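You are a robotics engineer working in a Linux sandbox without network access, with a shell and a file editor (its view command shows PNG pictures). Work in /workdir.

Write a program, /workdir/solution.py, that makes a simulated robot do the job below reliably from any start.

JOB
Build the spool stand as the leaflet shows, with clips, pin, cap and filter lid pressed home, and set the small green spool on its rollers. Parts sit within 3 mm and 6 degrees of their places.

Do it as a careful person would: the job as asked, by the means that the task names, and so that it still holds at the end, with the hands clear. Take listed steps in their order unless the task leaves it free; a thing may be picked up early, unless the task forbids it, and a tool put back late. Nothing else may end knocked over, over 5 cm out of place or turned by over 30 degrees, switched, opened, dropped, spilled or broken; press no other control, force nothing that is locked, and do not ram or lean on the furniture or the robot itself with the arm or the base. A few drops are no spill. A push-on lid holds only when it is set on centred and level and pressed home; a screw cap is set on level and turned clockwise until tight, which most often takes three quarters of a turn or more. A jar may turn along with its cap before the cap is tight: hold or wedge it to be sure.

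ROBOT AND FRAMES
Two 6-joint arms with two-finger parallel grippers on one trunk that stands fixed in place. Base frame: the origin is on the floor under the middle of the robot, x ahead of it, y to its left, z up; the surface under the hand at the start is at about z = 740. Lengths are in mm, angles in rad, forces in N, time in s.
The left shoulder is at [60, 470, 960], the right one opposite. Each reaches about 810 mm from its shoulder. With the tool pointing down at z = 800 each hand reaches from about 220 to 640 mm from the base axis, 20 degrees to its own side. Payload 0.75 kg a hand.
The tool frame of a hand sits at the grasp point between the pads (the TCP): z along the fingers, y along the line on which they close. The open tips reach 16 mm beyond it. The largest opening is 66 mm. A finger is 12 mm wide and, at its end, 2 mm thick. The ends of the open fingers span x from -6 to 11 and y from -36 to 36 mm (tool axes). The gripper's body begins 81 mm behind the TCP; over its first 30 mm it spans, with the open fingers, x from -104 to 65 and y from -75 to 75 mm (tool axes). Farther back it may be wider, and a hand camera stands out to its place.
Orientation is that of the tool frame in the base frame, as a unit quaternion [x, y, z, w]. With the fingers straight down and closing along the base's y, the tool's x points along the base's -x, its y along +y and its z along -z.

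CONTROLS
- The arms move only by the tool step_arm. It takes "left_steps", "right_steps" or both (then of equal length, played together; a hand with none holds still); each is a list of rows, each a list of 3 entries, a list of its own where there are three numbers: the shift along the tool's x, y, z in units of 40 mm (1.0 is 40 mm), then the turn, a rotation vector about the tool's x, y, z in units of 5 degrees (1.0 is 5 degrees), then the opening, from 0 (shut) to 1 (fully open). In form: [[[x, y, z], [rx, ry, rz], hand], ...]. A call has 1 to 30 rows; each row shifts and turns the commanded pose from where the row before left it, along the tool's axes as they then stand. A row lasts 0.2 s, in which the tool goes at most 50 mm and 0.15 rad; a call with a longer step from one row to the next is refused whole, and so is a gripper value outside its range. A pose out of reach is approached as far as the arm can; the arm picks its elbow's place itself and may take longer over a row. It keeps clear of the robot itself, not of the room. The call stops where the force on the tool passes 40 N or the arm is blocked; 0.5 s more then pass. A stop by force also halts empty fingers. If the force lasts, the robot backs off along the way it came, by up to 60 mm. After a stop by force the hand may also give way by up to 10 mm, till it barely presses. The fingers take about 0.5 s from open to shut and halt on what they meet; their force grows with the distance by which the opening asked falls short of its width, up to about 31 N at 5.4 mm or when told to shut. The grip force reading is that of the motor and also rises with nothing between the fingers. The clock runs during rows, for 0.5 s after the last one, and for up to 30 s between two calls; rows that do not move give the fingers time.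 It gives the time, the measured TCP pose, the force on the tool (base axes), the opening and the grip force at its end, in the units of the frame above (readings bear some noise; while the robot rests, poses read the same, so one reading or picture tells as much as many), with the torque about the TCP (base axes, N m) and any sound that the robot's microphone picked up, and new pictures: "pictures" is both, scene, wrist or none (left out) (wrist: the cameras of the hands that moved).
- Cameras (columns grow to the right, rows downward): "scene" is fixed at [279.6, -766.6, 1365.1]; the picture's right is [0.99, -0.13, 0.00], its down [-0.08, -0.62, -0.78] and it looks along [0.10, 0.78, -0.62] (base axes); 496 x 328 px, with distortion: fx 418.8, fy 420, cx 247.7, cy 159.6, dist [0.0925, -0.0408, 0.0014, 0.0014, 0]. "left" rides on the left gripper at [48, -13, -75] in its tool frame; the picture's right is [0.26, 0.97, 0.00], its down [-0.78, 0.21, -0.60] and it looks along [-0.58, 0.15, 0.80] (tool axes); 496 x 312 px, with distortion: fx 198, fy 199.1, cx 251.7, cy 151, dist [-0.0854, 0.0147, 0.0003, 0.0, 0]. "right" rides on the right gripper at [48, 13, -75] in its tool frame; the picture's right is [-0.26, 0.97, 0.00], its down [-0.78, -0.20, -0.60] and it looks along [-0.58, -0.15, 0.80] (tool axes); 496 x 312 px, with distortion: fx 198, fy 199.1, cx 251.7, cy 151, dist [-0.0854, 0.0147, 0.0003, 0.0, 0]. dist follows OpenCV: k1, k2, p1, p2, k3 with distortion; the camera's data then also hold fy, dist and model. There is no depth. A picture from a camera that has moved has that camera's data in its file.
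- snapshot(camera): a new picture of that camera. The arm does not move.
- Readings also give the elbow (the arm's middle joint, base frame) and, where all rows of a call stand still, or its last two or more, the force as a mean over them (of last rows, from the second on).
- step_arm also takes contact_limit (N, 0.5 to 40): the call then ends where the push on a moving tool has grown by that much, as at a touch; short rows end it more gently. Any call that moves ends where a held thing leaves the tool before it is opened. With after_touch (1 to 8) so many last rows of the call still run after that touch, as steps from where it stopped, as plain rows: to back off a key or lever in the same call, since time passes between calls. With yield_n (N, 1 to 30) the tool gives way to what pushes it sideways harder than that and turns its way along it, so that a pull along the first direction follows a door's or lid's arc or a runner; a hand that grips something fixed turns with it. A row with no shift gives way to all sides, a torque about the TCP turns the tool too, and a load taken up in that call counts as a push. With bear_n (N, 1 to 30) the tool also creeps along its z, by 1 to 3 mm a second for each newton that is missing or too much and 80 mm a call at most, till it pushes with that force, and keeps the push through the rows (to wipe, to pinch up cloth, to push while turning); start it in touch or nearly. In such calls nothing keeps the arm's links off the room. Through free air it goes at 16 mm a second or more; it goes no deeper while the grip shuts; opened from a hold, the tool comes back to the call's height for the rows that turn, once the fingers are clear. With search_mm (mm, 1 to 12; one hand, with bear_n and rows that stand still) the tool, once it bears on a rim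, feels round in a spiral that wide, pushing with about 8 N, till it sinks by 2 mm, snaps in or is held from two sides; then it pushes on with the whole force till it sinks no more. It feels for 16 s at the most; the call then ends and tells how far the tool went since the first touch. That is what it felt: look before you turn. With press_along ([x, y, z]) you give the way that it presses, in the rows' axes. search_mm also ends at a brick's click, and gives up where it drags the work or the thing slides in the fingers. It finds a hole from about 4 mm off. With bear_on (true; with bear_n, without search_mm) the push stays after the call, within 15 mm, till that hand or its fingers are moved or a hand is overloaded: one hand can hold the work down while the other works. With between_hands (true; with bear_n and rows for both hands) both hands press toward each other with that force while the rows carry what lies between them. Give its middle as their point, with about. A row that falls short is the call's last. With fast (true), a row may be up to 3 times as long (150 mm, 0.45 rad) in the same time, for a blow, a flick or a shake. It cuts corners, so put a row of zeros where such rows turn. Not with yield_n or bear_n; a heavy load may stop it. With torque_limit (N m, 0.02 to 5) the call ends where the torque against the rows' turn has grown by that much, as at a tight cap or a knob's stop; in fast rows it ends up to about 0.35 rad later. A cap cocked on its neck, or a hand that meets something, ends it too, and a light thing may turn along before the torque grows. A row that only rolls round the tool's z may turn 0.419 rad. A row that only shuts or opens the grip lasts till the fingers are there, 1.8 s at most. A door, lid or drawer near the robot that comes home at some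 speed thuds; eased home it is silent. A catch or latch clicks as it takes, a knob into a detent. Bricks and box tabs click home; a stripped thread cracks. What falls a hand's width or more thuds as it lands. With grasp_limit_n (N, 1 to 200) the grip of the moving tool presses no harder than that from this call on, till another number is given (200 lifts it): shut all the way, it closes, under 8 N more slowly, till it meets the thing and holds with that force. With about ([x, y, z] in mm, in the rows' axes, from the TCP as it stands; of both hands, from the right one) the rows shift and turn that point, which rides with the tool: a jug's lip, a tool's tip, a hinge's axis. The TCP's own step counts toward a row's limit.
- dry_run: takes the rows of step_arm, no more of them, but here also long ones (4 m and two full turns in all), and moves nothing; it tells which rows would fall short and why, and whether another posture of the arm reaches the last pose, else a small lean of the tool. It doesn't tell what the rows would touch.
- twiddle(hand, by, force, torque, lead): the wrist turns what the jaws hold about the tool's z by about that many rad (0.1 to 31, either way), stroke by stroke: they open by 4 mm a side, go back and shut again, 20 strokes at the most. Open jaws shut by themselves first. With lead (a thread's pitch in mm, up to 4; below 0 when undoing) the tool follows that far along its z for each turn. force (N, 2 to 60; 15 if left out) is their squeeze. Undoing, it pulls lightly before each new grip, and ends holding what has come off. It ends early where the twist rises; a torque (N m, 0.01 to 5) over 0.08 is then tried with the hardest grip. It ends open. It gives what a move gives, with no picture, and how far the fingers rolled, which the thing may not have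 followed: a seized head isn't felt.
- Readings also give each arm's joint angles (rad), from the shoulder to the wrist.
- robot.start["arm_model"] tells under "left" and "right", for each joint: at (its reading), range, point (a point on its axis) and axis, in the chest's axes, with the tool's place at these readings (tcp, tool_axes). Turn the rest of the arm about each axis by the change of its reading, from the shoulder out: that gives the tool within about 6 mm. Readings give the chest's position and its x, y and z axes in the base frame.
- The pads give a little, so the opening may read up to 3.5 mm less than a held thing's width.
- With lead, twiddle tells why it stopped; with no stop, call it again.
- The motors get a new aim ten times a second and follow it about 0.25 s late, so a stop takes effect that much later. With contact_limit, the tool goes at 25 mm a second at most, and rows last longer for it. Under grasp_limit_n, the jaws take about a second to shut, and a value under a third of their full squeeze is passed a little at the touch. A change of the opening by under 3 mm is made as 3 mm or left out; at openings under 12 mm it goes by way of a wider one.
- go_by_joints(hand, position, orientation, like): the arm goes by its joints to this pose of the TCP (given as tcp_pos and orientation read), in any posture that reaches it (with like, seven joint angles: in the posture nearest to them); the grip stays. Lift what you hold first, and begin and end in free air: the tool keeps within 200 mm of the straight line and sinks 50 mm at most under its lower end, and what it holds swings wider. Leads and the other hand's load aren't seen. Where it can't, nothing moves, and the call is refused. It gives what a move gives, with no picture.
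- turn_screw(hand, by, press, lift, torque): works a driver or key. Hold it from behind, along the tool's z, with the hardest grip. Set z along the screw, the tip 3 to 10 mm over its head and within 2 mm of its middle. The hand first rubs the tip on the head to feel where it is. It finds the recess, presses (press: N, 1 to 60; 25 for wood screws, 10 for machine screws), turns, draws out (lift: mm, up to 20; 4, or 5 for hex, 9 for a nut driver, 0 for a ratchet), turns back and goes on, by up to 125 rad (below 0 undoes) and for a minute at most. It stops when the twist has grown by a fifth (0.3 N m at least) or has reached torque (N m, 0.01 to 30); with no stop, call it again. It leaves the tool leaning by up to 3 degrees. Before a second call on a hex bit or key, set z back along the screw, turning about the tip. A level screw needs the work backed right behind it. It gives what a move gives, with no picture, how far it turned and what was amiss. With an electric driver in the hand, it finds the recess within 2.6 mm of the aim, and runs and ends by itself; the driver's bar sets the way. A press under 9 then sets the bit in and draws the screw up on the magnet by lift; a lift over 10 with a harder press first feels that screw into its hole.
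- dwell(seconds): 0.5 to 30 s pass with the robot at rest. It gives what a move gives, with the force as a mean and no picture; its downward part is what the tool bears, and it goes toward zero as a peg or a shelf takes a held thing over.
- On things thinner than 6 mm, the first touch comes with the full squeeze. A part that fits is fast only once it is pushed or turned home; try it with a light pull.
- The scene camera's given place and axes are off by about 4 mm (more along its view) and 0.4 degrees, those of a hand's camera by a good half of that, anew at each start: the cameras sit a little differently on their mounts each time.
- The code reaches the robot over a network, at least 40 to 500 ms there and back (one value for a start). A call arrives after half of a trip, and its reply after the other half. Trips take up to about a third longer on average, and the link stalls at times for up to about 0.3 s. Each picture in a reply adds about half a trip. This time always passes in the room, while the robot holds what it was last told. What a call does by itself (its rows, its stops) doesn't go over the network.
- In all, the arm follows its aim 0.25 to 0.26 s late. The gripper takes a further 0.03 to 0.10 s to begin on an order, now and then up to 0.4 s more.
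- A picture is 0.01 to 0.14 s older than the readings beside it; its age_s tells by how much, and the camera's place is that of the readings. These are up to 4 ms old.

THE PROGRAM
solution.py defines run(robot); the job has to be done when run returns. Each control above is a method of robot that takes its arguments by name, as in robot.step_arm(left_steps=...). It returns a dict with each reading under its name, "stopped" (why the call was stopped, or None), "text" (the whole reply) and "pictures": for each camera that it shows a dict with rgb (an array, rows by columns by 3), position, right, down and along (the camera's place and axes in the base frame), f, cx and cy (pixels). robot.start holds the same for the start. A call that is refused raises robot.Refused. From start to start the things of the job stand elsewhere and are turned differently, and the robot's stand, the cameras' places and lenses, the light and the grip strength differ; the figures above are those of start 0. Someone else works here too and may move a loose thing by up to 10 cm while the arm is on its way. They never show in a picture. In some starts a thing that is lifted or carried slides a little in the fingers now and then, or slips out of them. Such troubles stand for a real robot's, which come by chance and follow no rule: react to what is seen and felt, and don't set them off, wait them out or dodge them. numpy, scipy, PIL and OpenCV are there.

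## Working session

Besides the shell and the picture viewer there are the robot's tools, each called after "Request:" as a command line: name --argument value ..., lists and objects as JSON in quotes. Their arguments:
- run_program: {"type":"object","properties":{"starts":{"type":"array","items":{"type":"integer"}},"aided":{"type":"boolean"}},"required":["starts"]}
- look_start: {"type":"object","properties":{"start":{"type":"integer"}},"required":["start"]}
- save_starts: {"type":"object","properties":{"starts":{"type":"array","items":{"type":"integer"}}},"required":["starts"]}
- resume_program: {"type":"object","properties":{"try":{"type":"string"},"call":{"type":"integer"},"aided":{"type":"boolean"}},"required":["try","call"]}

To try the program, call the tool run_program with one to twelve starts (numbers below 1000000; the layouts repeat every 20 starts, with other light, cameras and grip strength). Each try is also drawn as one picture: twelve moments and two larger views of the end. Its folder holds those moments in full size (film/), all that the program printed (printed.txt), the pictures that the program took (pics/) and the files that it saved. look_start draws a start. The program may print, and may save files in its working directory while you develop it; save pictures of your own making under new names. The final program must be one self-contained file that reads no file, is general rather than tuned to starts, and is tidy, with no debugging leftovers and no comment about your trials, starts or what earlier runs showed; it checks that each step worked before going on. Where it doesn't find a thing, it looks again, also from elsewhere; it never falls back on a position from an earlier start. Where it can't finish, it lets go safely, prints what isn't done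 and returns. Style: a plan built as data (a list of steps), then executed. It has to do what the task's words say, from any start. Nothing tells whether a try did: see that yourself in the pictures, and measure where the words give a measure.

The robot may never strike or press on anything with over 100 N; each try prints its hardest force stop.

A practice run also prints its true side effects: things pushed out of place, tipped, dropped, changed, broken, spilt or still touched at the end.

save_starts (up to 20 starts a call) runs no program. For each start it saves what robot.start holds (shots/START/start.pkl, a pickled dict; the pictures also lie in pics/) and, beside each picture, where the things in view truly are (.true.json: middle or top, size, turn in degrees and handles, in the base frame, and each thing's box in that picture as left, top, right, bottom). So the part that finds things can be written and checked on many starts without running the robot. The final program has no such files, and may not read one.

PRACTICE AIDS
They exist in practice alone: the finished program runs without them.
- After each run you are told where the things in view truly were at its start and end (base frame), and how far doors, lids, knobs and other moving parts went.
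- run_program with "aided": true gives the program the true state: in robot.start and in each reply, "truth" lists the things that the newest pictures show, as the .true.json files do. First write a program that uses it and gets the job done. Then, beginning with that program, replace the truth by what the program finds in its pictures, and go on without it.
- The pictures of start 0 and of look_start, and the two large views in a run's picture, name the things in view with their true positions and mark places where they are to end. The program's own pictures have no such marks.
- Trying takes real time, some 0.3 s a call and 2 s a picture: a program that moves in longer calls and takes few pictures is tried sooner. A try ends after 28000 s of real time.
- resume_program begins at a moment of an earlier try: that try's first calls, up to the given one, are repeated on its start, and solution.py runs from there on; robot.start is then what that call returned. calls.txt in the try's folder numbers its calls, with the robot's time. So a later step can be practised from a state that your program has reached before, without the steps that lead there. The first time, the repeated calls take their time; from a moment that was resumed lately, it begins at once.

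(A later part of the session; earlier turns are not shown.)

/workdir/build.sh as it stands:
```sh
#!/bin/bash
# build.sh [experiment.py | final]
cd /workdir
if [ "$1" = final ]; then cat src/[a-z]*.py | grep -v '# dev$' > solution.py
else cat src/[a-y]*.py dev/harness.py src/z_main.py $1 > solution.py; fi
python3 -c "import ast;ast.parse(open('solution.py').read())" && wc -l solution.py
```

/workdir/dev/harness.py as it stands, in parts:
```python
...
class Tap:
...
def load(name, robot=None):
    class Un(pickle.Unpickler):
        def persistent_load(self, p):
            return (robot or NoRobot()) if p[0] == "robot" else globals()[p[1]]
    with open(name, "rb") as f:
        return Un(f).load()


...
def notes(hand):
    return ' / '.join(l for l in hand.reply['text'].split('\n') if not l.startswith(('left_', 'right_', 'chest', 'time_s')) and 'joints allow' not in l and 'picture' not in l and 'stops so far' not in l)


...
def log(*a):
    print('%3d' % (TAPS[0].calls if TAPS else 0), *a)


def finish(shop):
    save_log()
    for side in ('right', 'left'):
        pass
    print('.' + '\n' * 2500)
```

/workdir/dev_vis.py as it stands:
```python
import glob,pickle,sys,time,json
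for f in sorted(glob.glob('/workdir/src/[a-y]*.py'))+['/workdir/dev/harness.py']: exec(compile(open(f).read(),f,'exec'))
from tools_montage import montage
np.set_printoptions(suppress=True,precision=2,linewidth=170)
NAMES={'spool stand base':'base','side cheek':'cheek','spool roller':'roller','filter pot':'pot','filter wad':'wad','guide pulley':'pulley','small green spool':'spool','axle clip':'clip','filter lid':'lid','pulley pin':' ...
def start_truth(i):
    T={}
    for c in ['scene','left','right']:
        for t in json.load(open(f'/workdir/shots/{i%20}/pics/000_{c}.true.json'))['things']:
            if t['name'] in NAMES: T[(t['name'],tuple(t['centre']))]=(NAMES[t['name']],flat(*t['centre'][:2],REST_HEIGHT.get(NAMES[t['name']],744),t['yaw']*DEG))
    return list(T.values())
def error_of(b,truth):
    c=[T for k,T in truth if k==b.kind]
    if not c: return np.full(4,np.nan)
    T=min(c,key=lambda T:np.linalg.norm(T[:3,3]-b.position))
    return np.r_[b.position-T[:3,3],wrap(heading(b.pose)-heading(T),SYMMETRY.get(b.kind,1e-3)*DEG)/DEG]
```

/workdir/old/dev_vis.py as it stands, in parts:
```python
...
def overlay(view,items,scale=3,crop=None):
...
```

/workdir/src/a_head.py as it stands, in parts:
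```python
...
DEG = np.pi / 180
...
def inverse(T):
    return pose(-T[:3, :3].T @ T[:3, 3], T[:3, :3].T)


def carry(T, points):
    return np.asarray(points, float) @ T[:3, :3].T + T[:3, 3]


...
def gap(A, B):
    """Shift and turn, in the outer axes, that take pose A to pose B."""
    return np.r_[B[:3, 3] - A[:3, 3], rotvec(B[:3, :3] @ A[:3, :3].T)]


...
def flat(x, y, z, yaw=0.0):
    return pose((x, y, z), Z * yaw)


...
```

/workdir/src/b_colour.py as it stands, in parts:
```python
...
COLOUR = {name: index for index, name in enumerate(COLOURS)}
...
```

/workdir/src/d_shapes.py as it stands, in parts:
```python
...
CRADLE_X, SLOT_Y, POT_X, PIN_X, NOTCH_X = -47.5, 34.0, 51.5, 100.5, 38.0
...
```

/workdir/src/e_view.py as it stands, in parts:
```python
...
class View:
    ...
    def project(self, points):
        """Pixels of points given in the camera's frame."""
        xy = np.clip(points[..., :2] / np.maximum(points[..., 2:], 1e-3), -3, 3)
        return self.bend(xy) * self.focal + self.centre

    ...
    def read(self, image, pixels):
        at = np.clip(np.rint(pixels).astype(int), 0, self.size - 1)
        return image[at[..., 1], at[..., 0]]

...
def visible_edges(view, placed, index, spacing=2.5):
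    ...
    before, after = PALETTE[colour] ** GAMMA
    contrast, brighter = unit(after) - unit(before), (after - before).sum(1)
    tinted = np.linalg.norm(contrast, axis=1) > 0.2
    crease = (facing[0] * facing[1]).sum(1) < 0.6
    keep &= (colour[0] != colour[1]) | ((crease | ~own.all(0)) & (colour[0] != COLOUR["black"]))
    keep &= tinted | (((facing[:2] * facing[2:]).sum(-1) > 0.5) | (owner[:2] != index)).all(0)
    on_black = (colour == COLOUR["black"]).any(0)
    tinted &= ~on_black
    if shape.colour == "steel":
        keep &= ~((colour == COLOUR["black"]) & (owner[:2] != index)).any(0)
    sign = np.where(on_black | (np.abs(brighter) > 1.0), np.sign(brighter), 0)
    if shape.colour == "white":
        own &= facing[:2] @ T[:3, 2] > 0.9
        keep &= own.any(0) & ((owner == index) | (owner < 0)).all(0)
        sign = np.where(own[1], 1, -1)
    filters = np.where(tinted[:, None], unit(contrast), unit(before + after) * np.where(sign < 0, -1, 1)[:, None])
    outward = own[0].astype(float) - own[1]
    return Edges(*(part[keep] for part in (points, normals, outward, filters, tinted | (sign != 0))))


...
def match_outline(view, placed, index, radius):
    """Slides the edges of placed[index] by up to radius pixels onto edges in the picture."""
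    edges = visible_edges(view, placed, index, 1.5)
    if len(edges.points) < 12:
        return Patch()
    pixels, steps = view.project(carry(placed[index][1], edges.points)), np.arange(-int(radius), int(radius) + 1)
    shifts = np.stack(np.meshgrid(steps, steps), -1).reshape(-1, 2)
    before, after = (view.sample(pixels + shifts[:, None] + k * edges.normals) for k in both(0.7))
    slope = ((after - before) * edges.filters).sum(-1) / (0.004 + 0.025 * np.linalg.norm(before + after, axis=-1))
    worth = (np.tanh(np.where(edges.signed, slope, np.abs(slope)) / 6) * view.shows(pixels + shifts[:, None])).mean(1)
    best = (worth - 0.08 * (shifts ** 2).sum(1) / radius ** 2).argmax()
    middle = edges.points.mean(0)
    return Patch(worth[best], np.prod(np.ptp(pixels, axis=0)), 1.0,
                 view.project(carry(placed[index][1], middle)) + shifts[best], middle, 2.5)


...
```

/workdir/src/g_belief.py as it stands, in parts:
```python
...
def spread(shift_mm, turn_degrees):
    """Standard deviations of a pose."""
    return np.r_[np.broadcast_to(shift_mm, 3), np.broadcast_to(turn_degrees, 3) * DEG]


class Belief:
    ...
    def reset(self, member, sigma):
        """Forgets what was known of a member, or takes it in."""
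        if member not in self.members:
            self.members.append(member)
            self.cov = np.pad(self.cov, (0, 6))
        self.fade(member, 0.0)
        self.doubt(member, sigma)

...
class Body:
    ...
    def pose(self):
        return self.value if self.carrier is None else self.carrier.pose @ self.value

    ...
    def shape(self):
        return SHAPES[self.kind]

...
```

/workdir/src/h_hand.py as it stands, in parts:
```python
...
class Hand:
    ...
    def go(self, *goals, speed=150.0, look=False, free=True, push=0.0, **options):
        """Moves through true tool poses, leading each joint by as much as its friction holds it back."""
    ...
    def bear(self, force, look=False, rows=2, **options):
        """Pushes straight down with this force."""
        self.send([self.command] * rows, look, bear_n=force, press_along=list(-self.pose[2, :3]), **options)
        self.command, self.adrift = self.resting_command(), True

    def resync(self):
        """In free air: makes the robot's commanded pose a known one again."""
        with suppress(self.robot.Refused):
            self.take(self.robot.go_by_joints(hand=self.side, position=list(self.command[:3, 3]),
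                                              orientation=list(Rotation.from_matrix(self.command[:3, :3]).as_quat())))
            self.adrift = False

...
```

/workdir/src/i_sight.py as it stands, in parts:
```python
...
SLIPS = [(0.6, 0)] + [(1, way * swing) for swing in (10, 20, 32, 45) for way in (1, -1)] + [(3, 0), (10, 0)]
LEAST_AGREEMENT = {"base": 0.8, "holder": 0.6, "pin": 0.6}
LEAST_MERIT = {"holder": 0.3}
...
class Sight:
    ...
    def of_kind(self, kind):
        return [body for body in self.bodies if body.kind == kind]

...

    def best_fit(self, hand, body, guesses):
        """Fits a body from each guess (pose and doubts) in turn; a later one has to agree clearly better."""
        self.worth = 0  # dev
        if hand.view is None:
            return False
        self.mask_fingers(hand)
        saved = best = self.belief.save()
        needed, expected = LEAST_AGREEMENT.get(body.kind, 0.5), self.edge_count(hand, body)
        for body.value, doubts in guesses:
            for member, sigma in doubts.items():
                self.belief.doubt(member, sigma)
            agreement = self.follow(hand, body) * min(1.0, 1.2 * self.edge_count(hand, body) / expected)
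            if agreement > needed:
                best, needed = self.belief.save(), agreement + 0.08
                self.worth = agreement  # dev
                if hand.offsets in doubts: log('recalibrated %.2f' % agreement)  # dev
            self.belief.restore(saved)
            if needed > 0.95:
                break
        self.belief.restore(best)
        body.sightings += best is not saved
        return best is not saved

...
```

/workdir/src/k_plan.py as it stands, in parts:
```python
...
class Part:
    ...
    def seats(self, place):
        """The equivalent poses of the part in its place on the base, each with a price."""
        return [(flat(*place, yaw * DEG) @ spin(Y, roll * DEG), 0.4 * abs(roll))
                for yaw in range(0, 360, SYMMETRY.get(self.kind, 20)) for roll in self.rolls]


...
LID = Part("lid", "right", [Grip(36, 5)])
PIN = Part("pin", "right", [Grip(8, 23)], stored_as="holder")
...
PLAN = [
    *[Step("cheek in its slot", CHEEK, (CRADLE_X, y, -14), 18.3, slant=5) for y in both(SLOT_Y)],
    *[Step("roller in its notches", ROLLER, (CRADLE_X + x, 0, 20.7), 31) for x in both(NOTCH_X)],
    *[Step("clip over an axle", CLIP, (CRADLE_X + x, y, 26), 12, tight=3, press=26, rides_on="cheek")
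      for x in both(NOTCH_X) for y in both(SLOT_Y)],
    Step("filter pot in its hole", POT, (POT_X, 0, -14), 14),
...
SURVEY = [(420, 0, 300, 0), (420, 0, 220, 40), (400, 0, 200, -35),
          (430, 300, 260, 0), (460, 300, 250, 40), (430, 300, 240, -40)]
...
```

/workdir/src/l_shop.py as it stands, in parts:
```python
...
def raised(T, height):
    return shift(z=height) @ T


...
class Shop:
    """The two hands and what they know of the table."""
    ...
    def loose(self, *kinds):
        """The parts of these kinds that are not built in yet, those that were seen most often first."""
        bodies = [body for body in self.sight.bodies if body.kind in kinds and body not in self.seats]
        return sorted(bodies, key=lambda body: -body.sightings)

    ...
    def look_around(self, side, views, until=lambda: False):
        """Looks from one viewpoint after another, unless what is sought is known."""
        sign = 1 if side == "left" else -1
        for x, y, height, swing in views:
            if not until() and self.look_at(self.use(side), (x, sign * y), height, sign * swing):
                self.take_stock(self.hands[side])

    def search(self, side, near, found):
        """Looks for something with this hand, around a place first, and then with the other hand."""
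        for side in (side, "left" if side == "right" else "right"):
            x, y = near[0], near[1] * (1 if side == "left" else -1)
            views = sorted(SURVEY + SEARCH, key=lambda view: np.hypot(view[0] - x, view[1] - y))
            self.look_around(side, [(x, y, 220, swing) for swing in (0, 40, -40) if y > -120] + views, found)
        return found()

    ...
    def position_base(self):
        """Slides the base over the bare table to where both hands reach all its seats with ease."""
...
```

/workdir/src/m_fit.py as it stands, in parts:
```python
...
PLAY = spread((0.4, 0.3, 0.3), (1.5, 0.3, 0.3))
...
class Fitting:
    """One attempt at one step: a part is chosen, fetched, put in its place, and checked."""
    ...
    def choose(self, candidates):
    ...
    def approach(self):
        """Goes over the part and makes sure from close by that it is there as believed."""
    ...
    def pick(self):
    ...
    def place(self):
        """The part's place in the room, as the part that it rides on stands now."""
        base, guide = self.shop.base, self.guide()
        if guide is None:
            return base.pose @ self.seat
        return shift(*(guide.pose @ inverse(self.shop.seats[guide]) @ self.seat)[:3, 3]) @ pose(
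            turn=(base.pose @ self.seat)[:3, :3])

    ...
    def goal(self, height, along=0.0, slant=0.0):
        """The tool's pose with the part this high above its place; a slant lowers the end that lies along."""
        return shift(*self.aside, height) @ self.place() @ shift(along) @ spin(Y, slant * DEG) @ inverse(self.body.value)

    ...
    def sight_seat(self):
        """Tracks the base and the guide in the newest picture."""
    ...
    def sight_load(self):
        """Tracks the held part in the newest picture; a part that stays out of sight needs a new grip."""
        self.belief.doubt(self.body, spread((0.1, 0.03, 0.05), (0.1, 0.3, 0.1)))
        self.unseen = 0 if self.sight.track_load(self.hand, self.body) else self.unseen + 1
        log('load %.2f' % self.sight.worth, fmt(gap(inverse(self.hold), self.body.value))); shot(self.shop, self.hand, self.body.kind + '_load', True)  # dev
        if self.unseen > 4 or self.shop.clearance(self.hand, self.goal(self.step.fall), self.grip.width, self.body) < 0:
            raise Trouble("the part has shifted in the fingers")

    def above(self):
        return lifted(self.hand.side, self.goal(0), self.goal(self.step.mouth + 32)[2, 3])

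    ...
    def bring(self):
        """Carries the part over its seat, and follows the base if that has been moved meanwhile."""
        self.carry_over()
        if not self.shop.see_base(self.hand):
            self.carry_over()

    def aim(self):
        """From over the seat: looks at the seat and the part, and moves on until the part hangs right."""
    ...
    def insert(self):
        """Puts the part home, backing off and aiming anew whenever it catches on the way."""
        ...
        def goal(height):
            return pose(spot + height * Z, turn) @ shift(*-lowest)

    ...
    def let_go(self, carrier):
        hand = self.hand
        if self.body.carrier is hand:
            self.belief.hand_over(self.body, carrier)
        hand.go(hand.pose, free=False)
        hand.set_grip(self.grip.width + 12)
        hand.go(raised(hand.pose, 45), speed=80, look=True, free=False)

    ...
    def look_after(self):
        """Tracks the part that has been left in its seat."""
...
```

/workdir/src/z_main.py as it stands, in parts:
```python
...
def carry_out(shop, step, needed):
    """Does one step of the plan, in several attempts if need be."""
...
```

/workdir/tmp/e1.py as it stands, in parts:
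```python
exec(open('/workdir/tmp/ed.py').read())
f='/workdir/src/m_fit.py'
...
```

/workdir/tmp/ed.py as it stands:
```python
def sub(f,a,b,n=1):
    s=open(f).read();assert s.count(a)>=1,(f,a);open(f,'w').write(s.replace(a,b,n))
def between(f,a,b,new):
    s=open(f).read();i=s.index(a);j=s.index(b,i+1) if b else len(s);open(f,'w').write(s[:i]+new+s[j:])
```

```bash
cd /workdir && cat > dev/e12.py <<'E'
def trial(shop, part, kinds, count, rng):
    step = [s for s in PLAN if s.part is part][0]
    f = Fitting(shop, step)
    shop.search('right', np.array([450, -200.]), lambda: shop.loose(*kinds))
    f.choose(shop.loose(*kinds)[:1]); f.approach(); f.pick(); f.bring()
    h = f.hand
    for k in range(count):
        f.aim()
        a = rng.uniform(0, 6.28); f.aside = 1.2 * np.array([np.cos(a), np.sin(a)])
        b0, p0 = shop.base.position, gap(inverse(f.hold), f.body.value)[4]
        h.go(f.goal(step.mouth + 7), speed=60, look=True)
        f.sight_seat()
        h.go(f.goal(step.mouth - 2.5), speed=30, free=False)
        g1, t0 = gap(f.place(), f.body.pose), h.reply['time_s']
        h.bear(3, search_mm=3, look=True)
        g2, note, t1 = gap(f.place(), f.body.pose), notes(h), h.reply['time_s']
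        f.sight_seat()
        g3 = gap(f.place(), f.body.pose)
        if h.snapped:
            log('T snapped', g1[:3], g2[:3], note[:150]); break
        h.go(raised(h.pose, 30), speed=80, free=False)
        h.resync()
        h.go(f.above(), speed=80, look=True)
        f.sight_seat(); f.sight_load()
        gh = gap(inverse(f.hold), f.body.value)
        log('T', part.kind, g1[:3], g2[:3], 'seen %.1f' % g3[2], '%.0fs' % (t1 - t0), 'base %.1f' % np.linalg.norm(shop.base.position - b0), 'piv %.1f z %.1f' % ((gh[4] - p0) / DEG, gh[2]), note[:150].replace('the right tool went since the first touch', ''))
    else:
        f.aside = (0, 0); f.insert()
    f.let_go(shop.base); f.look_after()
    shop.seats[f.body] = f.body.value = f.seat; shop.belief.reset(f.body, PLAY)


def run(robot):
    robot = Tap(robot)
    shop = Shop(robot)
    rng = np.random.default_rng(1)
    for side in ("right", "left"):
        shop.look_around(side, SURVEY[:3] if side == 'left' else SURVEY)
    shop.position_base()
    PIN.grips[0].tips = (23, 17)[int(robot.start['left_tcp_pos'][0] * 10) % 2]
    log('T tips', PIN.grips[0].tips)
    try:
        carry_out(shop, PLAN[8], 1)
        trial(shop, LID, ('lid',), 6, rng)
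        trial(shop, PIN, ('holder',), 10, rng)
    except Trouble as t:
        log('T', t)
    finish(shop)
E
./build.sh dev/e12.py
```

```text
2079 solution.py
```

Request:
run_program --starts '[33,34,25,29]' --aided true

```text
start 33: the program ran to its end; ended at 522 s after 183 calls; force stops 0; side effects: none; picture: runs/031_start33/film.png
truly, at the start (base frame, mm): spool stand base middle [405.0, -4.0, 750.0], turned -166.0 degrees; side cheek middle [320.0, 395.0, 770.0], turned -94.0 degrees; spool roller middle [333.0, 305.0, 758.0], turned -94.0 degrees; side cheek middle [380.0, 390.0, 770.0], turned -94.0 degrees; spool roller middle [329.0, 250.0, 758.0], turned -94.0 degrees; filter pot middle [420.0, -167.0, 761.0], turned -94.0 degrees; filter wad middle [415.0, -236.0, 759.0], turned -94.0 degrees; guide pulley middle [490.0, -242.0, 751.0], turned -94.0 degrees; small green spool middle [461.0, 331.0, 814.0], turned -94.0 degrees; axle clip middle [346.0, -156.0, 756.0], turned -94.0 degrees; axle clip middle [342.0, -211.0, 756.0], turned -94.0 degrees; axle clip middle [338.0, -266.0, 756.0], turned -94.0 degrees; axle clip middle [333.0, -321.0, 756.0], turned -94.0 degrees; filter lid middle [409.0, -311.0, 752.0], turned -94.0 degrees; pin cap middle [484.0, -317.0, 751.0], turned -94.0 degrees; spool stand fittings tray middle [419.0, -247.0, 748.0], turned -94.0 degrees
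truly, at the end (base frame, mm): spool stand base middle [375.0, -22.0, 750.0], turned -30.0 degrees; side cheek middle [320.0, 395.0, 770.0], turned -94.0 degrees; spool roller middle [333.0, 305.0, 758.0], turned -94.0 degrees; side cheek middle [380.0, 390.0, 770.0], turned -94.0 degrees; spool roller middle [329.0, 250.0, 758.0], turned -94.0 degrees; filter pot middle [420.0, -47.0, 763.0], turned -78.0 degrees; filter wad middle [414.0, -239.0, 759.0], turned -94.0 degrees; guide pulley middle [489.0, -244.0, 751.0], turned -94.0 degrees; small green spool middle [461.0, 331.0, 814.0], turned -94.0 degrees; axle clip middle [346.0, -159.0, 756.0], turned -95.0 degrees; axle clip middle [341.0, -213.0, 756.0], turned -94.0 degrees; axle clip middle [337.0, -268.0, 756.0], turned -95.0 degrees; axle clip middle [333.0, -323.0, 756.0], turned -95.0 degrees; filter lid middle [420.0, -47.0, 782.0], turned -66.0 degrees; pulley pin middle [462.0, -72.0, 772.0], turned -75.0 degrees; pin cap middle [483.0, -319.0, 751.0], turned -94.0 degrees

start 34: the program ran to its end; ended at 396 s after 142 calls; force stops 0; side effects: stand pin is still touched; picture: runs/031_start34/film.png
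truly, at the start (base frame, mm): spool stand base middle [344.0, 90.0, 750.0], turned 96.0 degrees; side cheek middle [329.0, 452.0, 770.0], turned -89.0 degrees; spool roller middle [351.0, 364.0, 758.0], turned -89.0 degrees; side cheek middle [389.0, 454.0, 770.0], turned -89.0 degrees; spool roller middle [352.0, 309.0, 758.0], turned -89.0 degrees; filter pot middle [400.0, -157.0, 761.0], turned -87.0 degrees; filter wad middle [404.0, -227.0, 759.0], turned -87.0 degrees; guide pulley middle [479.0, -222.0, 751.0], turned -87.0 degrees; small green spool middle [475.0, 402.0, 814.0], turned -89.0 degrees; axle clip middle [325.0, -156.0, 756.0], turned -87.0 degrees; axle clip middle [328.0, -211.0, 756.0], turned -87.0 degrees; axle clip middle [332.0, -266.0, 756.0], turned -87.0 degrees; axle clip middle [335.0, -321.0, 756.0], turned -87.0 degrees; filter lid middle [409.0, -302.0, 752.0], turned -87.0 degrees; pulley pin middle [475.0, -152.0, 764.0], turned -87.0 degrees; pin cap middle [484.0, -297.0, 751.0], turned -87.0 degrees
truly, at the end (base frame, mm): spool stand base middle [388.0, -12.0, 750.0], turned -17.0 degrees; side cheek middle [329.0, 452.0, 770.0], turned -89.0 degrees; spool roller middle [351.0, 364.0, 758.0], turned -89.0 degrees; side cheek middle [389.0, 454.0, 770.0], turned -89.0 degrees; spool roller middle [352.0, 309.0, 758.0], turned -89.0 degrees; filter pot middle [438.0, -27.0, 763.0], turned -178.0 degrees; filter wad middle [404.0, -227.0, 759.0], turned -87.0 degrees; guide pulley middle [479.0, -222.0, 751.0], turned -87.0 degrees; small green spool middle [475.0, 402.0, 814.0], turned -89.0 degrees; axle clip middle [325.0, -157.0, 756.0], turned -87.0 degrees; axle clip middle [328.0, -211.0, 756.0], turned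 -87.0 degrees; axle clip middle [331.0, -266.0, 756.0], turned -87.0 degrees; filter lid middle [438.0, -27.0, 782.0], turned -76.0 degrees; pulley pin middle [486.0, -42.0, 813.0], turned 82.0 degrees; pin cap middle [484.0, -297.0, 751.0], turned -87.0 degrees; spool stand fittings tray middle [410.0, -237.0, 748.0], turned -87.0 degrees

start 25: the program ran to its end; ended at 198 s after 74 calls; force stops 0; side effects: stand pin is still touched; picture: runs/031_start25/film.png
truly, at the start (base frame, mm): spool stand base middle [409.0, 137.0, 750.0], turned -95.0 degrees; side cheek middle [311.0, 520.0, 770.0], turned -86.0 degrees; spool roller middle [337.0, 432.0, 758.0], turned -86.0 degrees; side cheek middle [371.0, 524.0, 770.0], turned -86.0 degrees; spool roller middle [341.0, 378.0, 758.0], turned -86.0 degrees; filter pot middle [420.0, -88.0, 761.0], turned -87.0 degrees; filter wad middle [424.0, -158.0, 759.0], turned -87.0 degrees; guide pulley middle [498.0, -154.0, 751.0], turned -87.0 degrees; small green spool middle [460.0, 476.0, 814.0], turned -86.0 degrees; axle clip middle [345.0, -87.0, 756.0], turned -87.0 degrees; axle clip middle [348.0, -142.0, 756.0], turned -87.0 degrees; axle clip middle [350.0, -197.0, 756.0], turned -87.0 degrees; axle clip middle [353.0, -252.0, 756.0], turned -87.0 degrees; filter lid middle [427.0, -233.0, 752.0], turned -87.0 degrees; pulley pin middle [495.0, -84.0, 764.0], turned -87.0 degrees; pin cap middle [502.0, -229.0, 751.0], turned -87.0 degrees
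truly, at the end (base frame, mm): spool stand base middle [381.0, 36.0, 750.0], turned -12.0 degrees; side cheek middle [311.0, 520.0, 770.0], turned -86.0 degrees; spool roller middle [337.0, 432.0, 758.0], turned -86.0 degrees; side cheek middle [371.0, 524.0, 770.0], turned -86.0 degrees; spool roller middle [341.0, 378.0, 758.0], turned -86.0 degrees; filter pot middle [432.0, 26.0, 763.0], turned -75.0 degrees; filter wad middle [422.0, -159.0, 759.0], turned -87.0 degrees; guide pulley middle [497.0, -154.0, 751.0], turned -87.0 degrees; small green spool middle [460.0, 476.0, 814.0], turned -86.0 degrees; axle clip middle [343.0, -88.0, 756.0], turned -87.0 degrees; axle clip middle [346.0, -143.0, 756.0], turned -87.0 degrees; axle clip middle [349.0, -198.0, 756.0], turned -87.0 degrees; axle clip middle [352.0, -253.0, 756.0], turned -87.0 degrees; filter lid middle [432.0, 26.0, 782.0], turned -65.0 degrees; pulley pin middle [477.0, 13.0, 812.0], turned -75.0 degrees; pin cap middle [501.0, -229.0, 751.0], turned -87.0 degrees

start 29: the program ran to its end; ended at 471 s after 145 calls; force stops 0; side effects: none; picture: runs/031_start29/film.png
truly, at the start (base frame, mm): spool stand base middle [422.0, 25.0, 750.0], turned 23.0 degrees; side cheek middle [312.0, 371.0, 770.0], turned -88.0 degrees; spool roller middle [334.0, 282.0, 758.0], turned -88.0 degrees; side cheek middle [372.0, 372.0, 770.0], turned -88.0 degrees; spool roller middle [336.0, 227.0, 758.0], turned -88.0 degrees; filter pot middle [395.0, -166.0, 761.0], turned -92.0 degrees; filter wad middle [393.0, -236.0, 759.0], turned -92.0 degrees; guide pulley middle [468.0, -239.0, 751.0], turned -92.0 degrees; small green spool middle [458.0, 321.0, 814.0],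 turned -88.0 degrees; axle clip middle [320.0, -159.0, 756.0], turned -92.0 degrees; axle clip middle [318.0, -214.0, 756.0], turned -92.0 degrees; axle clip middle [317.0, -269.0, 756.0], turned -92.0 degrees; axle clip middle [315.0, -324.0, 756.0], turned -92.0 degrees; filter lid middle [390.0, -311.0, 752.0], turned -92.0 degrees; pulley pin middle [470.0, -169.0, 764.0], turned -92.0 degrees; pin cap middle [465.0, -314.0, 751.0], turned -92.0 degrees
truly, at the end (base frame, mm): spool stand base middle [395.0, -21.0, 750.0], turned -18.0 degrees; side cheek middle [312.0, 371.0, 770.0], turned -88.0 degrees; spool roller middle [334.0, 282.0, 758.0], turned -88.0 degrees; side cheek middle [372.0, 372.0, 770.0], turned -88.0 degrees; spool roller middle [336.0, 227.0, 758.0], turned -88.0 degrees; filter pot middle [445.0, -37.0, 763.0], turned -84.0 degrees; filter wad middle [391.0, -238.0, 759.0], turned -92.0 degrees; guide pulley middle [466.0, -240.0, 751.0], turned -92.0 degrees; small green spool middle [458.0, 321.0, 814.0], turned -88.0 degrees; axle clip middle [318.0, -161.0, 756.0], turned -92.0 degrees; axle clip middle [316.0, -216.0, 756.0], turned -92.0 degrees; axle clip middle [315.0, -270.0, 756.0], turned -92.0 degrees; axle clip middle [313.0, -325.0, 756.0], turned -92.0 degrees; filter lid middle [445.0, -37.0, 782.0], turned -64.0 degrees; pulley pin middle [490.0, -41.0, 780.0], turned 134.0 degrees; pin cap middle [463.0, -315.0, 751.0], turned -92.0 degrees
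```

```bash
cd /workdir && for d in runs/031_*/; do echo $d; grep '^... T' $d/printed.txt | cut -c1-220; done
```

```text
runs/031_start25/
 27 T tips 17
 57 T snapped [-2.2 -1.8  5.6] [ 1.   0.5 -1.3] the right tool went since the first touch: [0.1, -0.4, -6.3] / heard: snap / stopped in row 2 (right hand): it sank and bears again, or is held from t
 74 T pin [-0.8  1.9 13.9] [2.9 2.1 8.8] seen 8.8 18s base 0.3 piv -5.6 z -0.7 : [2.0, -0.8, -5.1]
 74 T the place cannot be reached with the part held like this
runs/031_start29/
 30 T tips 23
 62 T lid [-0.4  1.7  5.3] [-1.1  1.9  4.5] seen 4.2 17s base 0.0 piv 4.5 z -1.1 : [-0.6, 0.3, -0.9]
 65 T snapped [ 0.4 -0.4  2.4] [0.3 0.5 1.2] the right tool went since the first touch: [-0.4, 0.3, 1.3] / heard: snap / stopped in row 2 (right hand): it sank and bears again, or is held from tw
 82 T pin [ 3.1  1.9 13.5] [7.5 7.3 6.5] seen 6.5 18s base 0.2 piv -4.1 z 1.1 : [1.1, 1.5, -4.4]
 88 T pin [ 2.2 -0.8  9.8] [2.5 1.6 5.7] seen 5.8 17s base 0.2 piv 4.2 z -4.4 : [0.0, 1.8, -3.8]
 94 T pin [ 1.5  1.6 10. ] [-0.7 -2.7  2.8] seen 2.6 8s base 0.3 piv -13.4 z -4.8 : [-2.9, -4.9, -5.8] / stopped in row 2 (right hand): it sank and bears again, or is held from two sides; the
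101 T pin [ 0.5  1.3 11.9] [ 0.1 -0.2  7.4] seen 7.1 17s base 0.4 piv 3.2 z 13.7 : [0.4, -2.0, -3.7]
107 T pin [ 0.   0.8 14.6] [ 5.3  6.1 -9.9] seen -10.2 20s base 0.1 piv -0.3 z 14.4 right hand out of reach, approached as far as the arm can: row 2 (row 2: joint 2 at its end (1 is at the shoulder); short by 0.0 mm and 
113 T pin [-1.7  3.8 14.9] [  2.1   8.2 -10. ] seen -10.1 20s base 0.2 piv -1.9 z 14.4 right hand out of reach, approached as far as the arm can: row 2 (row 2: joint 2 at its end (1 is at the shoulder); short by 0.0 mm a
119 T pin [-1.5  1.9 10.5] [  1.4   3.9 -10.1] seen -10.4 19s base 0.1 piv -0.3 z 14.0 : [-0.6, -0.4, -0.1]
125 T pin [ 0.1 -0.  11.2] [  2.9   2.2 -10.1] seen -10.2 19s base 0.1 piv -0.2 z 13.6 : [1.5, 2.5, -0.1]
131 T pin [ 0.9  0.2 12.9] [ 5.2  3.5 -9.3] seen -9.8 19s base 0.1 piv -0.0 z 13.3 : [0.0, -1.2, 0.1]
137 T pin [-0.4  1.3 14.4] [ 4.4  5.1 -9.5] seen -9.7 19s base 0.1 piv -0.0 z 13.3 : [0.0, -0.8, -0.1]
runs/031_start33/
 35 T tips 17
 66 T lid [-0.5  0.5  3.4] [0.8 1.8 1.1] seen 0.6 17s base 0.0 piv -0.1 z -1.8 : [1.0, 1.6, 0.0]
 72 T lid [ 1.5 -0.3  5.9] [ 0.1 -1.4  0.2] seen 0.1 17s base 0.4 piv 6.8 z -1.8 : [-2.4, -1.8, -5.1]
 78 T lid [1.  1.9 5.6] [ 0.1  0.5 -0.1] seen -0.0 9s base 0.5 piv 5.5 z -1.7 : [-1.3, -1.4, -5.5] / stopped in row 2 (right hand): it sank and bears again, or is held from two sides; the
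 84 T lid [1.6 0.3 4.6] [ 0.7 -0.9 -0. ] seen -0.2 14s base 0.2 piv 6.1 z -2.0 : [-1.4, -2.0, -4.6] / stopped in row 2 (right hand): it sank and bears again, or is held from two sides; the
 90 T lid [-0.3  1.8  5.2] [ 0.5 -0.1  4.3] seen 4.2 17s base 0.2 piv -0.6 z -1.7 : [0.3, -1.8, -0.8]
 93 T snapped [0.8 1.2 4.5] [ 0.7  1.1 -1.4] the right tool went since the first touch: [-0.9, -0.9, -5.7] / heard: snap / stopped in row 2 (right hand): it sank and bears again, or is held from 
113 T pin [ 0.7 -1.  13.5] [0.4 0.4 6.1] seen 5.8 3s base 0.3 piv -0.2 z 0.7 : [-0.2, 1.3, -7.1] / stopped in row 2 (right hand): it sank and bears again, or is held from two sides; the 
119 T pin [-1.1 -0.7 14. ] [0.8 0.4 6.2] seen 5.9 6s base 0.3 piv 0.2 z 0.6 : [1.8, 0.8, -7.5] / stopped in row 2 (right hand): it sank and bears again, or is held from two sides; the c
125 T pin [ 0.1 -0.4 12.7] [ 0.5 -0.5  3.6] seen 3.4 17s base 0.8 piv -0.3 z 0.6 : [-0.7, -0.4, -5.7]
131 T pin [ 1.6  1.1 13.5] [ 1.6  1.7 11.8] seen 11.8 17s base 0.9 piv -1.1 z 0.7 : [0.1, 0.6, -1.7]
137 T pin [-1.2 -2.5 12.1] [1.2 0.6 3.9] seen 4.0 17s base 0.7 piv 2.9 z -0.1 : [1.9, 2.7, -7.9] / stopped in row 2 (right hand): it sank and bears again, or is held from two sides; the c
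143 T pin [-2.   1.5 13.6] [-1.8  1.7 12.2] seen 12.1 17s base 0.5 piv -0.0 z -0.4 : [0.3, 0.5, -0.1]
149 T pin [ 0.8  1.3 12.2] [0.8 0.3 5.1] seen 4.7 7s base 0.5 piv 0.1 z -0.6 : [0.1, -1.1, -7.0] / stopped in row 2 (right hand): it sank and bears again, or is held from two sides; the 
155 T pin [ 1.  -1.4 12.4] [1.  0.4 4.8] seen 4.7 6s base 0.3 piv 0.1 z -0.8 : [0.2, 1.9, -7.8] / stopped in row 2 (right hand): it sank and bears again, or is held from two sides; the c
161 T pin [ 0.5  1.1 12.4] [ 0.5 -0.1  5.4] seen 5.0 7s base 0.2 piv 0.0 z -1.0 : [0.0, -1.2, -6.9] / stopped in row 2 (right hand): it sank and bears again, or is held from two sides; the 
167 T pin [-0.8  1.  12.8] [-0.2  1.6 12.9] seen 12.7 17s base 0.4 piv 0.1 z -1.1 : [0.5, 1.1, -0.1]
runs/031_start34/
 38 T tips 17
 69 T snapped [1.2 1.2 5. ] [-0.4 -0.7 -0.6] the right tool went since the first touch: [-1.6, -2.1, -5.2] / heard: snap / stopped in row 2 (right hand): it sank and bears again, or is held from 
 88 T pin [-1.7  1.9 13.7] [-0.2 -0.   8.5] seen 8.3 7s base 0.7 piv 1.6 z 0.9 : [0.1, -2.3, -5.3] / stopped in row 2 (right hand): it sank and bears again, or is held from two sides; the 
 94 T pin [ 0.1  2.7 13.9] [-0.1 -0.3  5.8] seen 5.6 7s base 0.3 piv 0.4 z 0.7 : [-2.1, -3.8, -8.1] / stopped in row 2 (right hand): it sank and bears again, or is held from two sides; the
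100 T pin [ 3.  -0.7 13.2] [ 5.3  1.3 12.6] seen 12.6 17s base 0.4 piv -1.3 z 0.5 : [2.1, 2.0, -0.6]
106 T pin [ 1.2  1.7 14.7] [-0.   0.1  8.1] seen 7.7 8s base 0.2 piv -0.2 z 0.3 : [-2.9, -3.6, -5.2] / stopped in row 2 (right hand): it sank and bears again, or is held from two sides; the
112 T pin [-1.   0.8 12. ] [0.8 0.4 4. ] seen 3.8 6s base 0.2 piv -3.3 z 0.0 : [1.0, -0.5, -8.2] / stopped in row 2 (right hand): it sank and bears again, or is held from two sides; the 
118 T pin [ 0.5 -1.6 12.5] [-0.   0.4  3.4] seen 3.1 5s base 0.4 piv -0.1 z 0.0 : [-1.1, 1.5, -9.1] / stopped in row 2 (right hand): it sank and bears again, or is held from two sides; the 
124 T pin [ 0.2  0.7 11.9] [-0.6 -0.1  4.1] seen 3.9 6s base 0.5 piv -0.1 z 0.0 : [-1.0, -0.6, -7.8] / stopped in row 2 (right hand): it sank and bears again, or is held from two sides; the
130 T pin [-1.   0.5 11.6] [-0.6  0.   2.5] seen 2.4 8s base 0.3 piv -0.2 z 0.1 : [0.4, 0.3, -5.2] / stopped in row 2 (right hand): it sank and bears again, or is held from two sides; the c
136 T pin [ 2.1  1.9 13.1] [ 3.1  2.  11.8] seen 11.7 17s base 0.3 piv -1.3 z -1.3 : [-0.5, -0.7, -0.6]
142 T the part has shifted in the fingers
```

```bash
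cd /workdir && cat > tmp/e2.py <<'E'
exec(open('/workdir/tmp/ed.py').read())
f='/workdir/src/i_sight.py'
sub(f,'''    def best_fit(self''','''    def track_seated(self, hand, body, seat):
        """Tracks a part that has been left in its seat, where it may stand high or lean."""
        guesses = [(body.value, {body: spread((0.7, 0.7, 1.5), 2)}), (body.value, {body: spread(3, 5)})]
        for height, lean in STANCES:
            T = pose(seat[:3, 3] + height * Z, lean) @ pose(turn=seat[:3, :3])
            guesses.append((T, {body: spread((0.3, 0.3, 2), (3, 3, 0.5))}))
        return self.best_fit(hand, body, guesses)

    def best_fit(self''')
sub(f,'''LEAST_AGREEMENT =''','''STANCES = [(height, 0 * Z) for height in (0, 5, 10, 14)] + [
    (height, np.array([np.cos(a), np.sin(a), 0]) * lean * DEG) for height, lean in ((8, 7), (11, 15)) for a in np.arange(8) * 45 * DEG]
LEAST_AGREEMENT =''')
E
python3 tmp/e2.py; cat > tmp/t8.py <<'E'
exec(open('/workdir/dev_vis.py').read())
ims=[]
for f in sys.argv[1:]:
    shop=load(f);h=shop.hands[shop.working];b=shop.sight.of_kind('pin')[0]
    seat=flat(PIN_X,0,-14);t=time.time()
    ok=shop.sight.track_seated(h,b,seat)
    up=b.value[:3,2]
    print(f[5:],ok,'%.2f'%shop.sight.worth,b.value[:3,3]-seat[:3,3],'tilt %.1f'%(np.arccos(up[2])/DEG),'top',carry(b.value,40*Z)-seat[:3,3]-40*Z,'%.1fs'%(time.time()-t))
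    half,k=40,2
    c=h.view.project(carry(inverse(h.camera.pose)@b.pose,b.shape.middle));c=(h.view.size-1-c).astype(int)
    im=overlay(shop.sight,h,k,[b])
    ims.append(np.pad(im,((half*k,half*k),(half*k,half*k),(0,0)))[c[1]*k:(c[1]+2*half)*k,c[0]*k:(c[0]+2*half)*k].copy())
cols=8
while len(ims)%cols: ims.append(ims[0]*0)
cv2.imwrite('/workdir/tmp/m.png',np.vstack([np.hstack(ims[i:i+cols]) for i in range(0,len(ims),cols)]))
E
python3 tmp/t8.py runs/030*/v*_pin_left.pkl runs/030_start33/v0289_pin_hover.pkl runs/029*/v*_pin_left.pkl runs/031*/v*_pin_left.pkl
```

```text
030_start22/v0245_pin_left.pkl True 0.69 [0.4  0.21 6.82] tilt 4.5 top [1.65 3.08 6.7 ] 1.1s
030_start22/v0253_pin_left.pkl True 0.72 [ 0.64  0.27 -0.24] tilt 1.5 top [-0.33 -0.02 -0.25] 1.0s
030_start29/v0246_pin_left.pkl True 0.67 [-0.22 -0.23 -0.03] tilt 0.9 top [-0.05 -0.81 -0.03] 0.6s
030_start32/v0268_pin_left.pkl True 0.75 [-0.44 -0.11  0.04] tilt 1.3 top [ 0.12 -0.82  0.03] 1.2s
030_start33/v0278_pin_left.pkl True 0.82 [-0.18 -0.    7.49] tilt 3.4 top [ 2.18 -0.47  7.42] 1.5s
030_start33/v0288_pin_left.pkl True 0.63 [ 0.73  0.21 10.36] tilt 12.7 top [-7.65 -2.37  9.39] 1.5s
030_start34/v0247_pin_left.pkl True 0.89 [-1.58 -0.72  6.16] tilt 1.8 top [-0.3  -0.82  6.13] 0.1s
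030_start34/v0258_pin_left.pkl True 0.78 [-2.1  -0.51  1.34] tilt 1.7 top [-1.06 -1.1   1.33] 1.1s
030_start35/v0227_pin_left.pkl True 0.63 [2.17 2.26 1.71] tilt 3.3 top [1.39 4.44 1.64] 0.8s
030_start33/v0289_pin_hover.pkl True 0.78 [0.67 0.88 9.37] tilt 15.2 top [-9.73 -0.32  7.98] 1.3s
029_start22/v0351_pin_left.pkl True 0.65 [ 1.57  0.95 -4.4 ] tilt 1.0 top [ 1.98  1.48 -4.4 ] 1.1s
029_start25/v0257_pin_left.pkl True 0.66 [-0.49 -1.44 -0.45] tilt 1.8 top [ 0.06 -0.33 -0.47] 1.4s
029_start28/v0266_pin_left.pkl True 0.75 [1.36 3.07 2.34] tilt 4.7 top [3.1  5.82 2.21] 1.1s
029_start30/v0229_pin_left.pkl True 0.77 [ 0.04 -1.92 -5.86] tilt 1.8 top [-1.15 -1.49 -5.88] 0.8s
029_start31/v0258_pin_left.pkl True 0.72 [ 0.31  0.75 -1.43] tilt 0.7 top [ 0.23  0.26 -1.43] 1.0s
031_start29/v0145_pin_left.pkl False 0.00 [-1.65 -4.25  5.96] tilt 1.1 top [-1.32 -3.56  5.96] 0.8s
031_start33/v0183_pin_left.pkl True 0.68 [1.21 0.42 5.64] tilt 1.0 top [0.59 0.81 5.63] 0.7s
```

View /workdir/tmp/m.png

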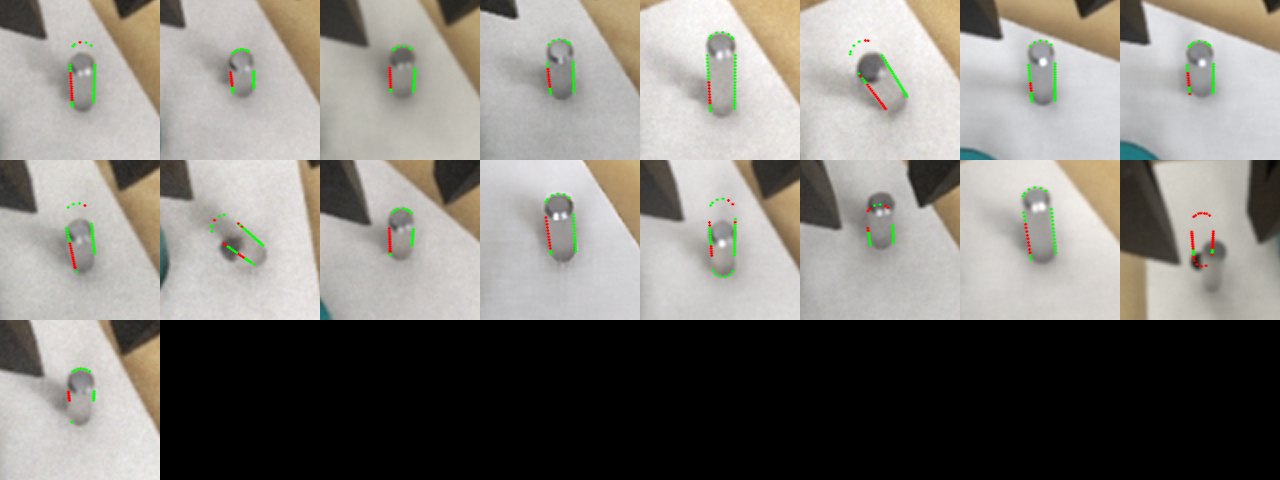

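```bash
cd /workdir && cat > tmp/e3.py <<'E'
exec(open('/workdir/tmp/ed.py').read())
f='/workdir/src/e_view.py'
sub(f,'''    outward = own[0]''','''    if shape.colour == "steel":
        filters[(colour == COLOUR["white"]).any(0)] *= 0.4
    outward = own[0]''')
E
python3 tmp/e3.py; python3 tmp/t8.py runs/030*/v*_pin_left.pkl runs/030_start33/v0289_pin_hover.pkl runs/029*/v*_pin_left.pkl runs/031*/v*_pin_left.pkl
```

```text
030_start22/v0245_pin_left.pkl False 0.00 [0.36 0.74 6.04] tilt 0.4 top [0.46 0.47 6.04] 0.4s
030_start22/v0253_pin_left.pkl False 0.00 [ 0.61  0.35 -0.3 ] tilt 1.4 top [-0.29 -0.03 -0.31] 0.3s
030_start29/v0246_pin_left.pkl False 0.00 [-0.17 -0.23 -0.08] tilt 0.8 top [-0.05 -0.77 -0.08] 0.4s
030_start32/v0268_pin_left.pkl True 0.72 [-0.36 -0.11 -0.01] tilt 1.2 top [ 0.16 -0.77 -0.02] 0.5s
030_start33/v0278_pin_left.pkl False 0.00 [1.2  2.39 7.89] tilt 3.1 top [2.82 0.96 7.83] 0.4s
030_start33/v0288_pin_left.pkl False 0.00 [1.2  2.4  7.88] tilt 3.1 top [2.83 0.98 7.82] 0.5s
030_start34/v0247_pin_left.pkl True 0.89 [-1.53 -0.74  6.11] tilt 1.8 top [-0.27 -0.79  6.09] 0.0s
030_start34/v0258_pin_left.pkl True 0.75 [-2.03 -0.58  1.  ] tilt 1.8 top [-0.83 -1.03  0.98] 0.5s
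030_start35/v0227_pin_left.pkl False 0.00 [2.29 2.54 1.63] tilt 3.5 top [1.54 4.83 1.56] 0.3s
030_start33/v0289_pin_hover.pkl False 0.00 [1.2  2.4  7.88] tilt 3.1 top [2.83 0.98 7.82] 0.5s
029_start22/v0351_pin_left.pkl False 0.00 [ 1.58  1.14 -4.47] tilt 0.7 top [ 2.    1.41 -4.47] 0.3s
029_start25/v0257_pin_left.pkl False 0.00 [-0.13 -0.99 -0.29] tilt 0.9 top [ 0.05 -0.43 -0.3 ] 0.5s
029_start28/v0266_pin_left.pkl True 0.63 [ 0.2  -0.04 -0.18] tilt 0.6 top [ 0.39  0.36 -0.19] 0.4s
029_start30/v0229_pin_left.pkl False 0.00 [ 0.   -1.82 -6.32] tilt 1.4 top [-0.86 -1.4  -6.33] 0.4s
029_start31/v0258_pin_left.pkl False 0.00 [ 0.32  0.82 -1.31] tilt 1.0 top [ 0.2   0.17 -1.31] 0.4s
031_start29/v0145_pin_left.pkl False 0.00 [-1.65 -4.25  5.96] tilt 1.1 top [-1.32 -3.56  5.96] 0.5s
031_start33/v0183_pin_left.pkl True 0.70 [1.23 0.39 5.7 ] tilt 1.1 top [0.53 0.77 5.69] 0.4s
```

View /workdir/tmp/m.png

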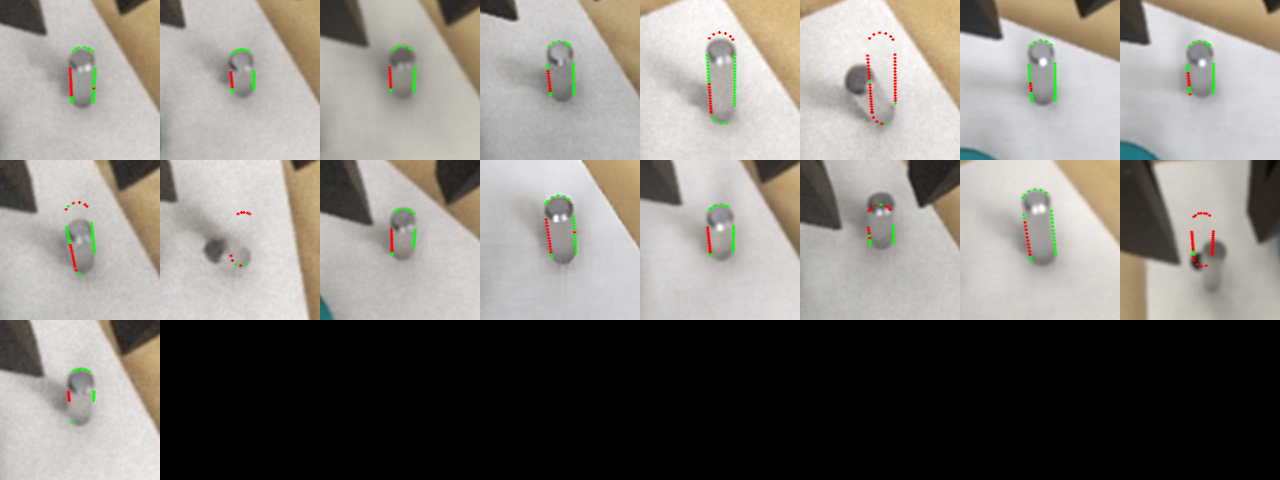

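```bash
cd /workdir && cat > tmp/e3.py <<'E'
exec(open('/workdir/tmp/ed.py').read())
f='/workdir/src/e_view.py'
sub(f,'''        filters[(colour == COLOUR["white"]).any(0)] *= 0.4
''','''        on_white = (colour == COLOUR["white"]).any(0)
        filters[on_white], sign[on_white] = 0.5 * filters[on_white], 0
''')
sub(f,"np.abs(slope)) / 6)","np.abs(slope)) / 4)")
E
python3 tmp/e3.py; python3 tmp/t8.py runs/030*/v*_pin_left.pkl runs/030_start33/v0289_pin_hover.pkl runs/029*/v*_pin_left.pkl runs/031*/v*_pin_left.pkl
```

```text
030_start22/v0245_pin_left.pkl True 0.95 [0.67 0.37 5.98] tilt 1.0 top [0.01 0.07 5.97] 0.1s
030_start22/v0253_pin_left.pkl True 0.97 [ 0.64  0.24 -0.18] tilt 1.7 top [-0.5  -0.01 -0.2 ] 0.1s
030_start29/v0246_pin_left.pkl True 0.90 [-0.13 -0.24 -0.09] tilt 0.8 top [ 0.01 -0.76 -0.09] 0.1s
030_start32/v0268_pin_left.pkl True 0.94 [-0.24 -0.12 -0.11] tilt 1.1 top [ 0.24 -0.67 -0.12] 0.1s
030_start33/v0278_pin_left.pkl True 0.96 [1.05 2.19 7.46] tilt 4.2 top [ 2.09 -0.54  7.35] 0.1s
030_start33/v0288_pin_left.pkl True 0.77 [ 0.66 -0.09  9.45] tilt 11.9 top [-7.61 -0.45  8.58] 1.3s
030_start34/v0247_pin_left.pkl True 0.86 [-1.54 -0.75  6.11] tilt 1.8 top [-0.27 -0.79  6.09] 1.3s
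030_start34/v0258_pin_left.pkl True 0.80 [-1.84 -0.73  0.71] tilt 1.8 top [-0.63 -0.92  0.69] 1.3s
030_start35/v0227_pin_left.pkl True 0.94 [0.75 0.29 1.68] tilt 1.9 top [-0.04 -0.81  1.66] 0.1s
030_start33/v0289_pin_hover.pkl True 0.67 [-0.07 -0.08 10.4 ] tilt 8.8 top [-5.96 -1.7   9.93] 0.9s
029_start22/v0351_pin_left.pkl True 0.83 [ 1.55  1.07 -4.42] tilt 0.9 top [ 2.08  1.45 -4.43] 0.9s
029_start25/v0257_pin_left.pkl True 0.94 [-0.52 -1.45 -0.33] tilt 1.6 top [-0.04 -0.46 -0.35] 0.1s
029_start28/v0266_pin_left.pkl True 0.88 [ 0.27  0.02 -0.41] tilt 0.8 top [ 0.49  0.51 -0.42] 0.2s
029_start30/v0229_pin_left.pkl True 0.88 [ 0.25 -0.2  -0.6 ] tilt 0.5 top [ 0.06 -0.5  -0.6 ] 0.3s
029_start31/v0258_pin_left.pkl True 0.94 [ 0.39  0.75 -1.42] tilt 0.7 top [ 0.24  0.3  -1.42] 0.1s
031_start29/v0145_pin_left.pkl False 0.00 [-1.65 -4.25  5.96] tilt 1.1 top [-1.32 -3.56  5.96] 1.4s
031_start33/v0183_pin_left.pkl True 0.94 [1.24 0.39 5.86] tilt 1.3 top [0.41 0.69 5.85] 0.0s
```

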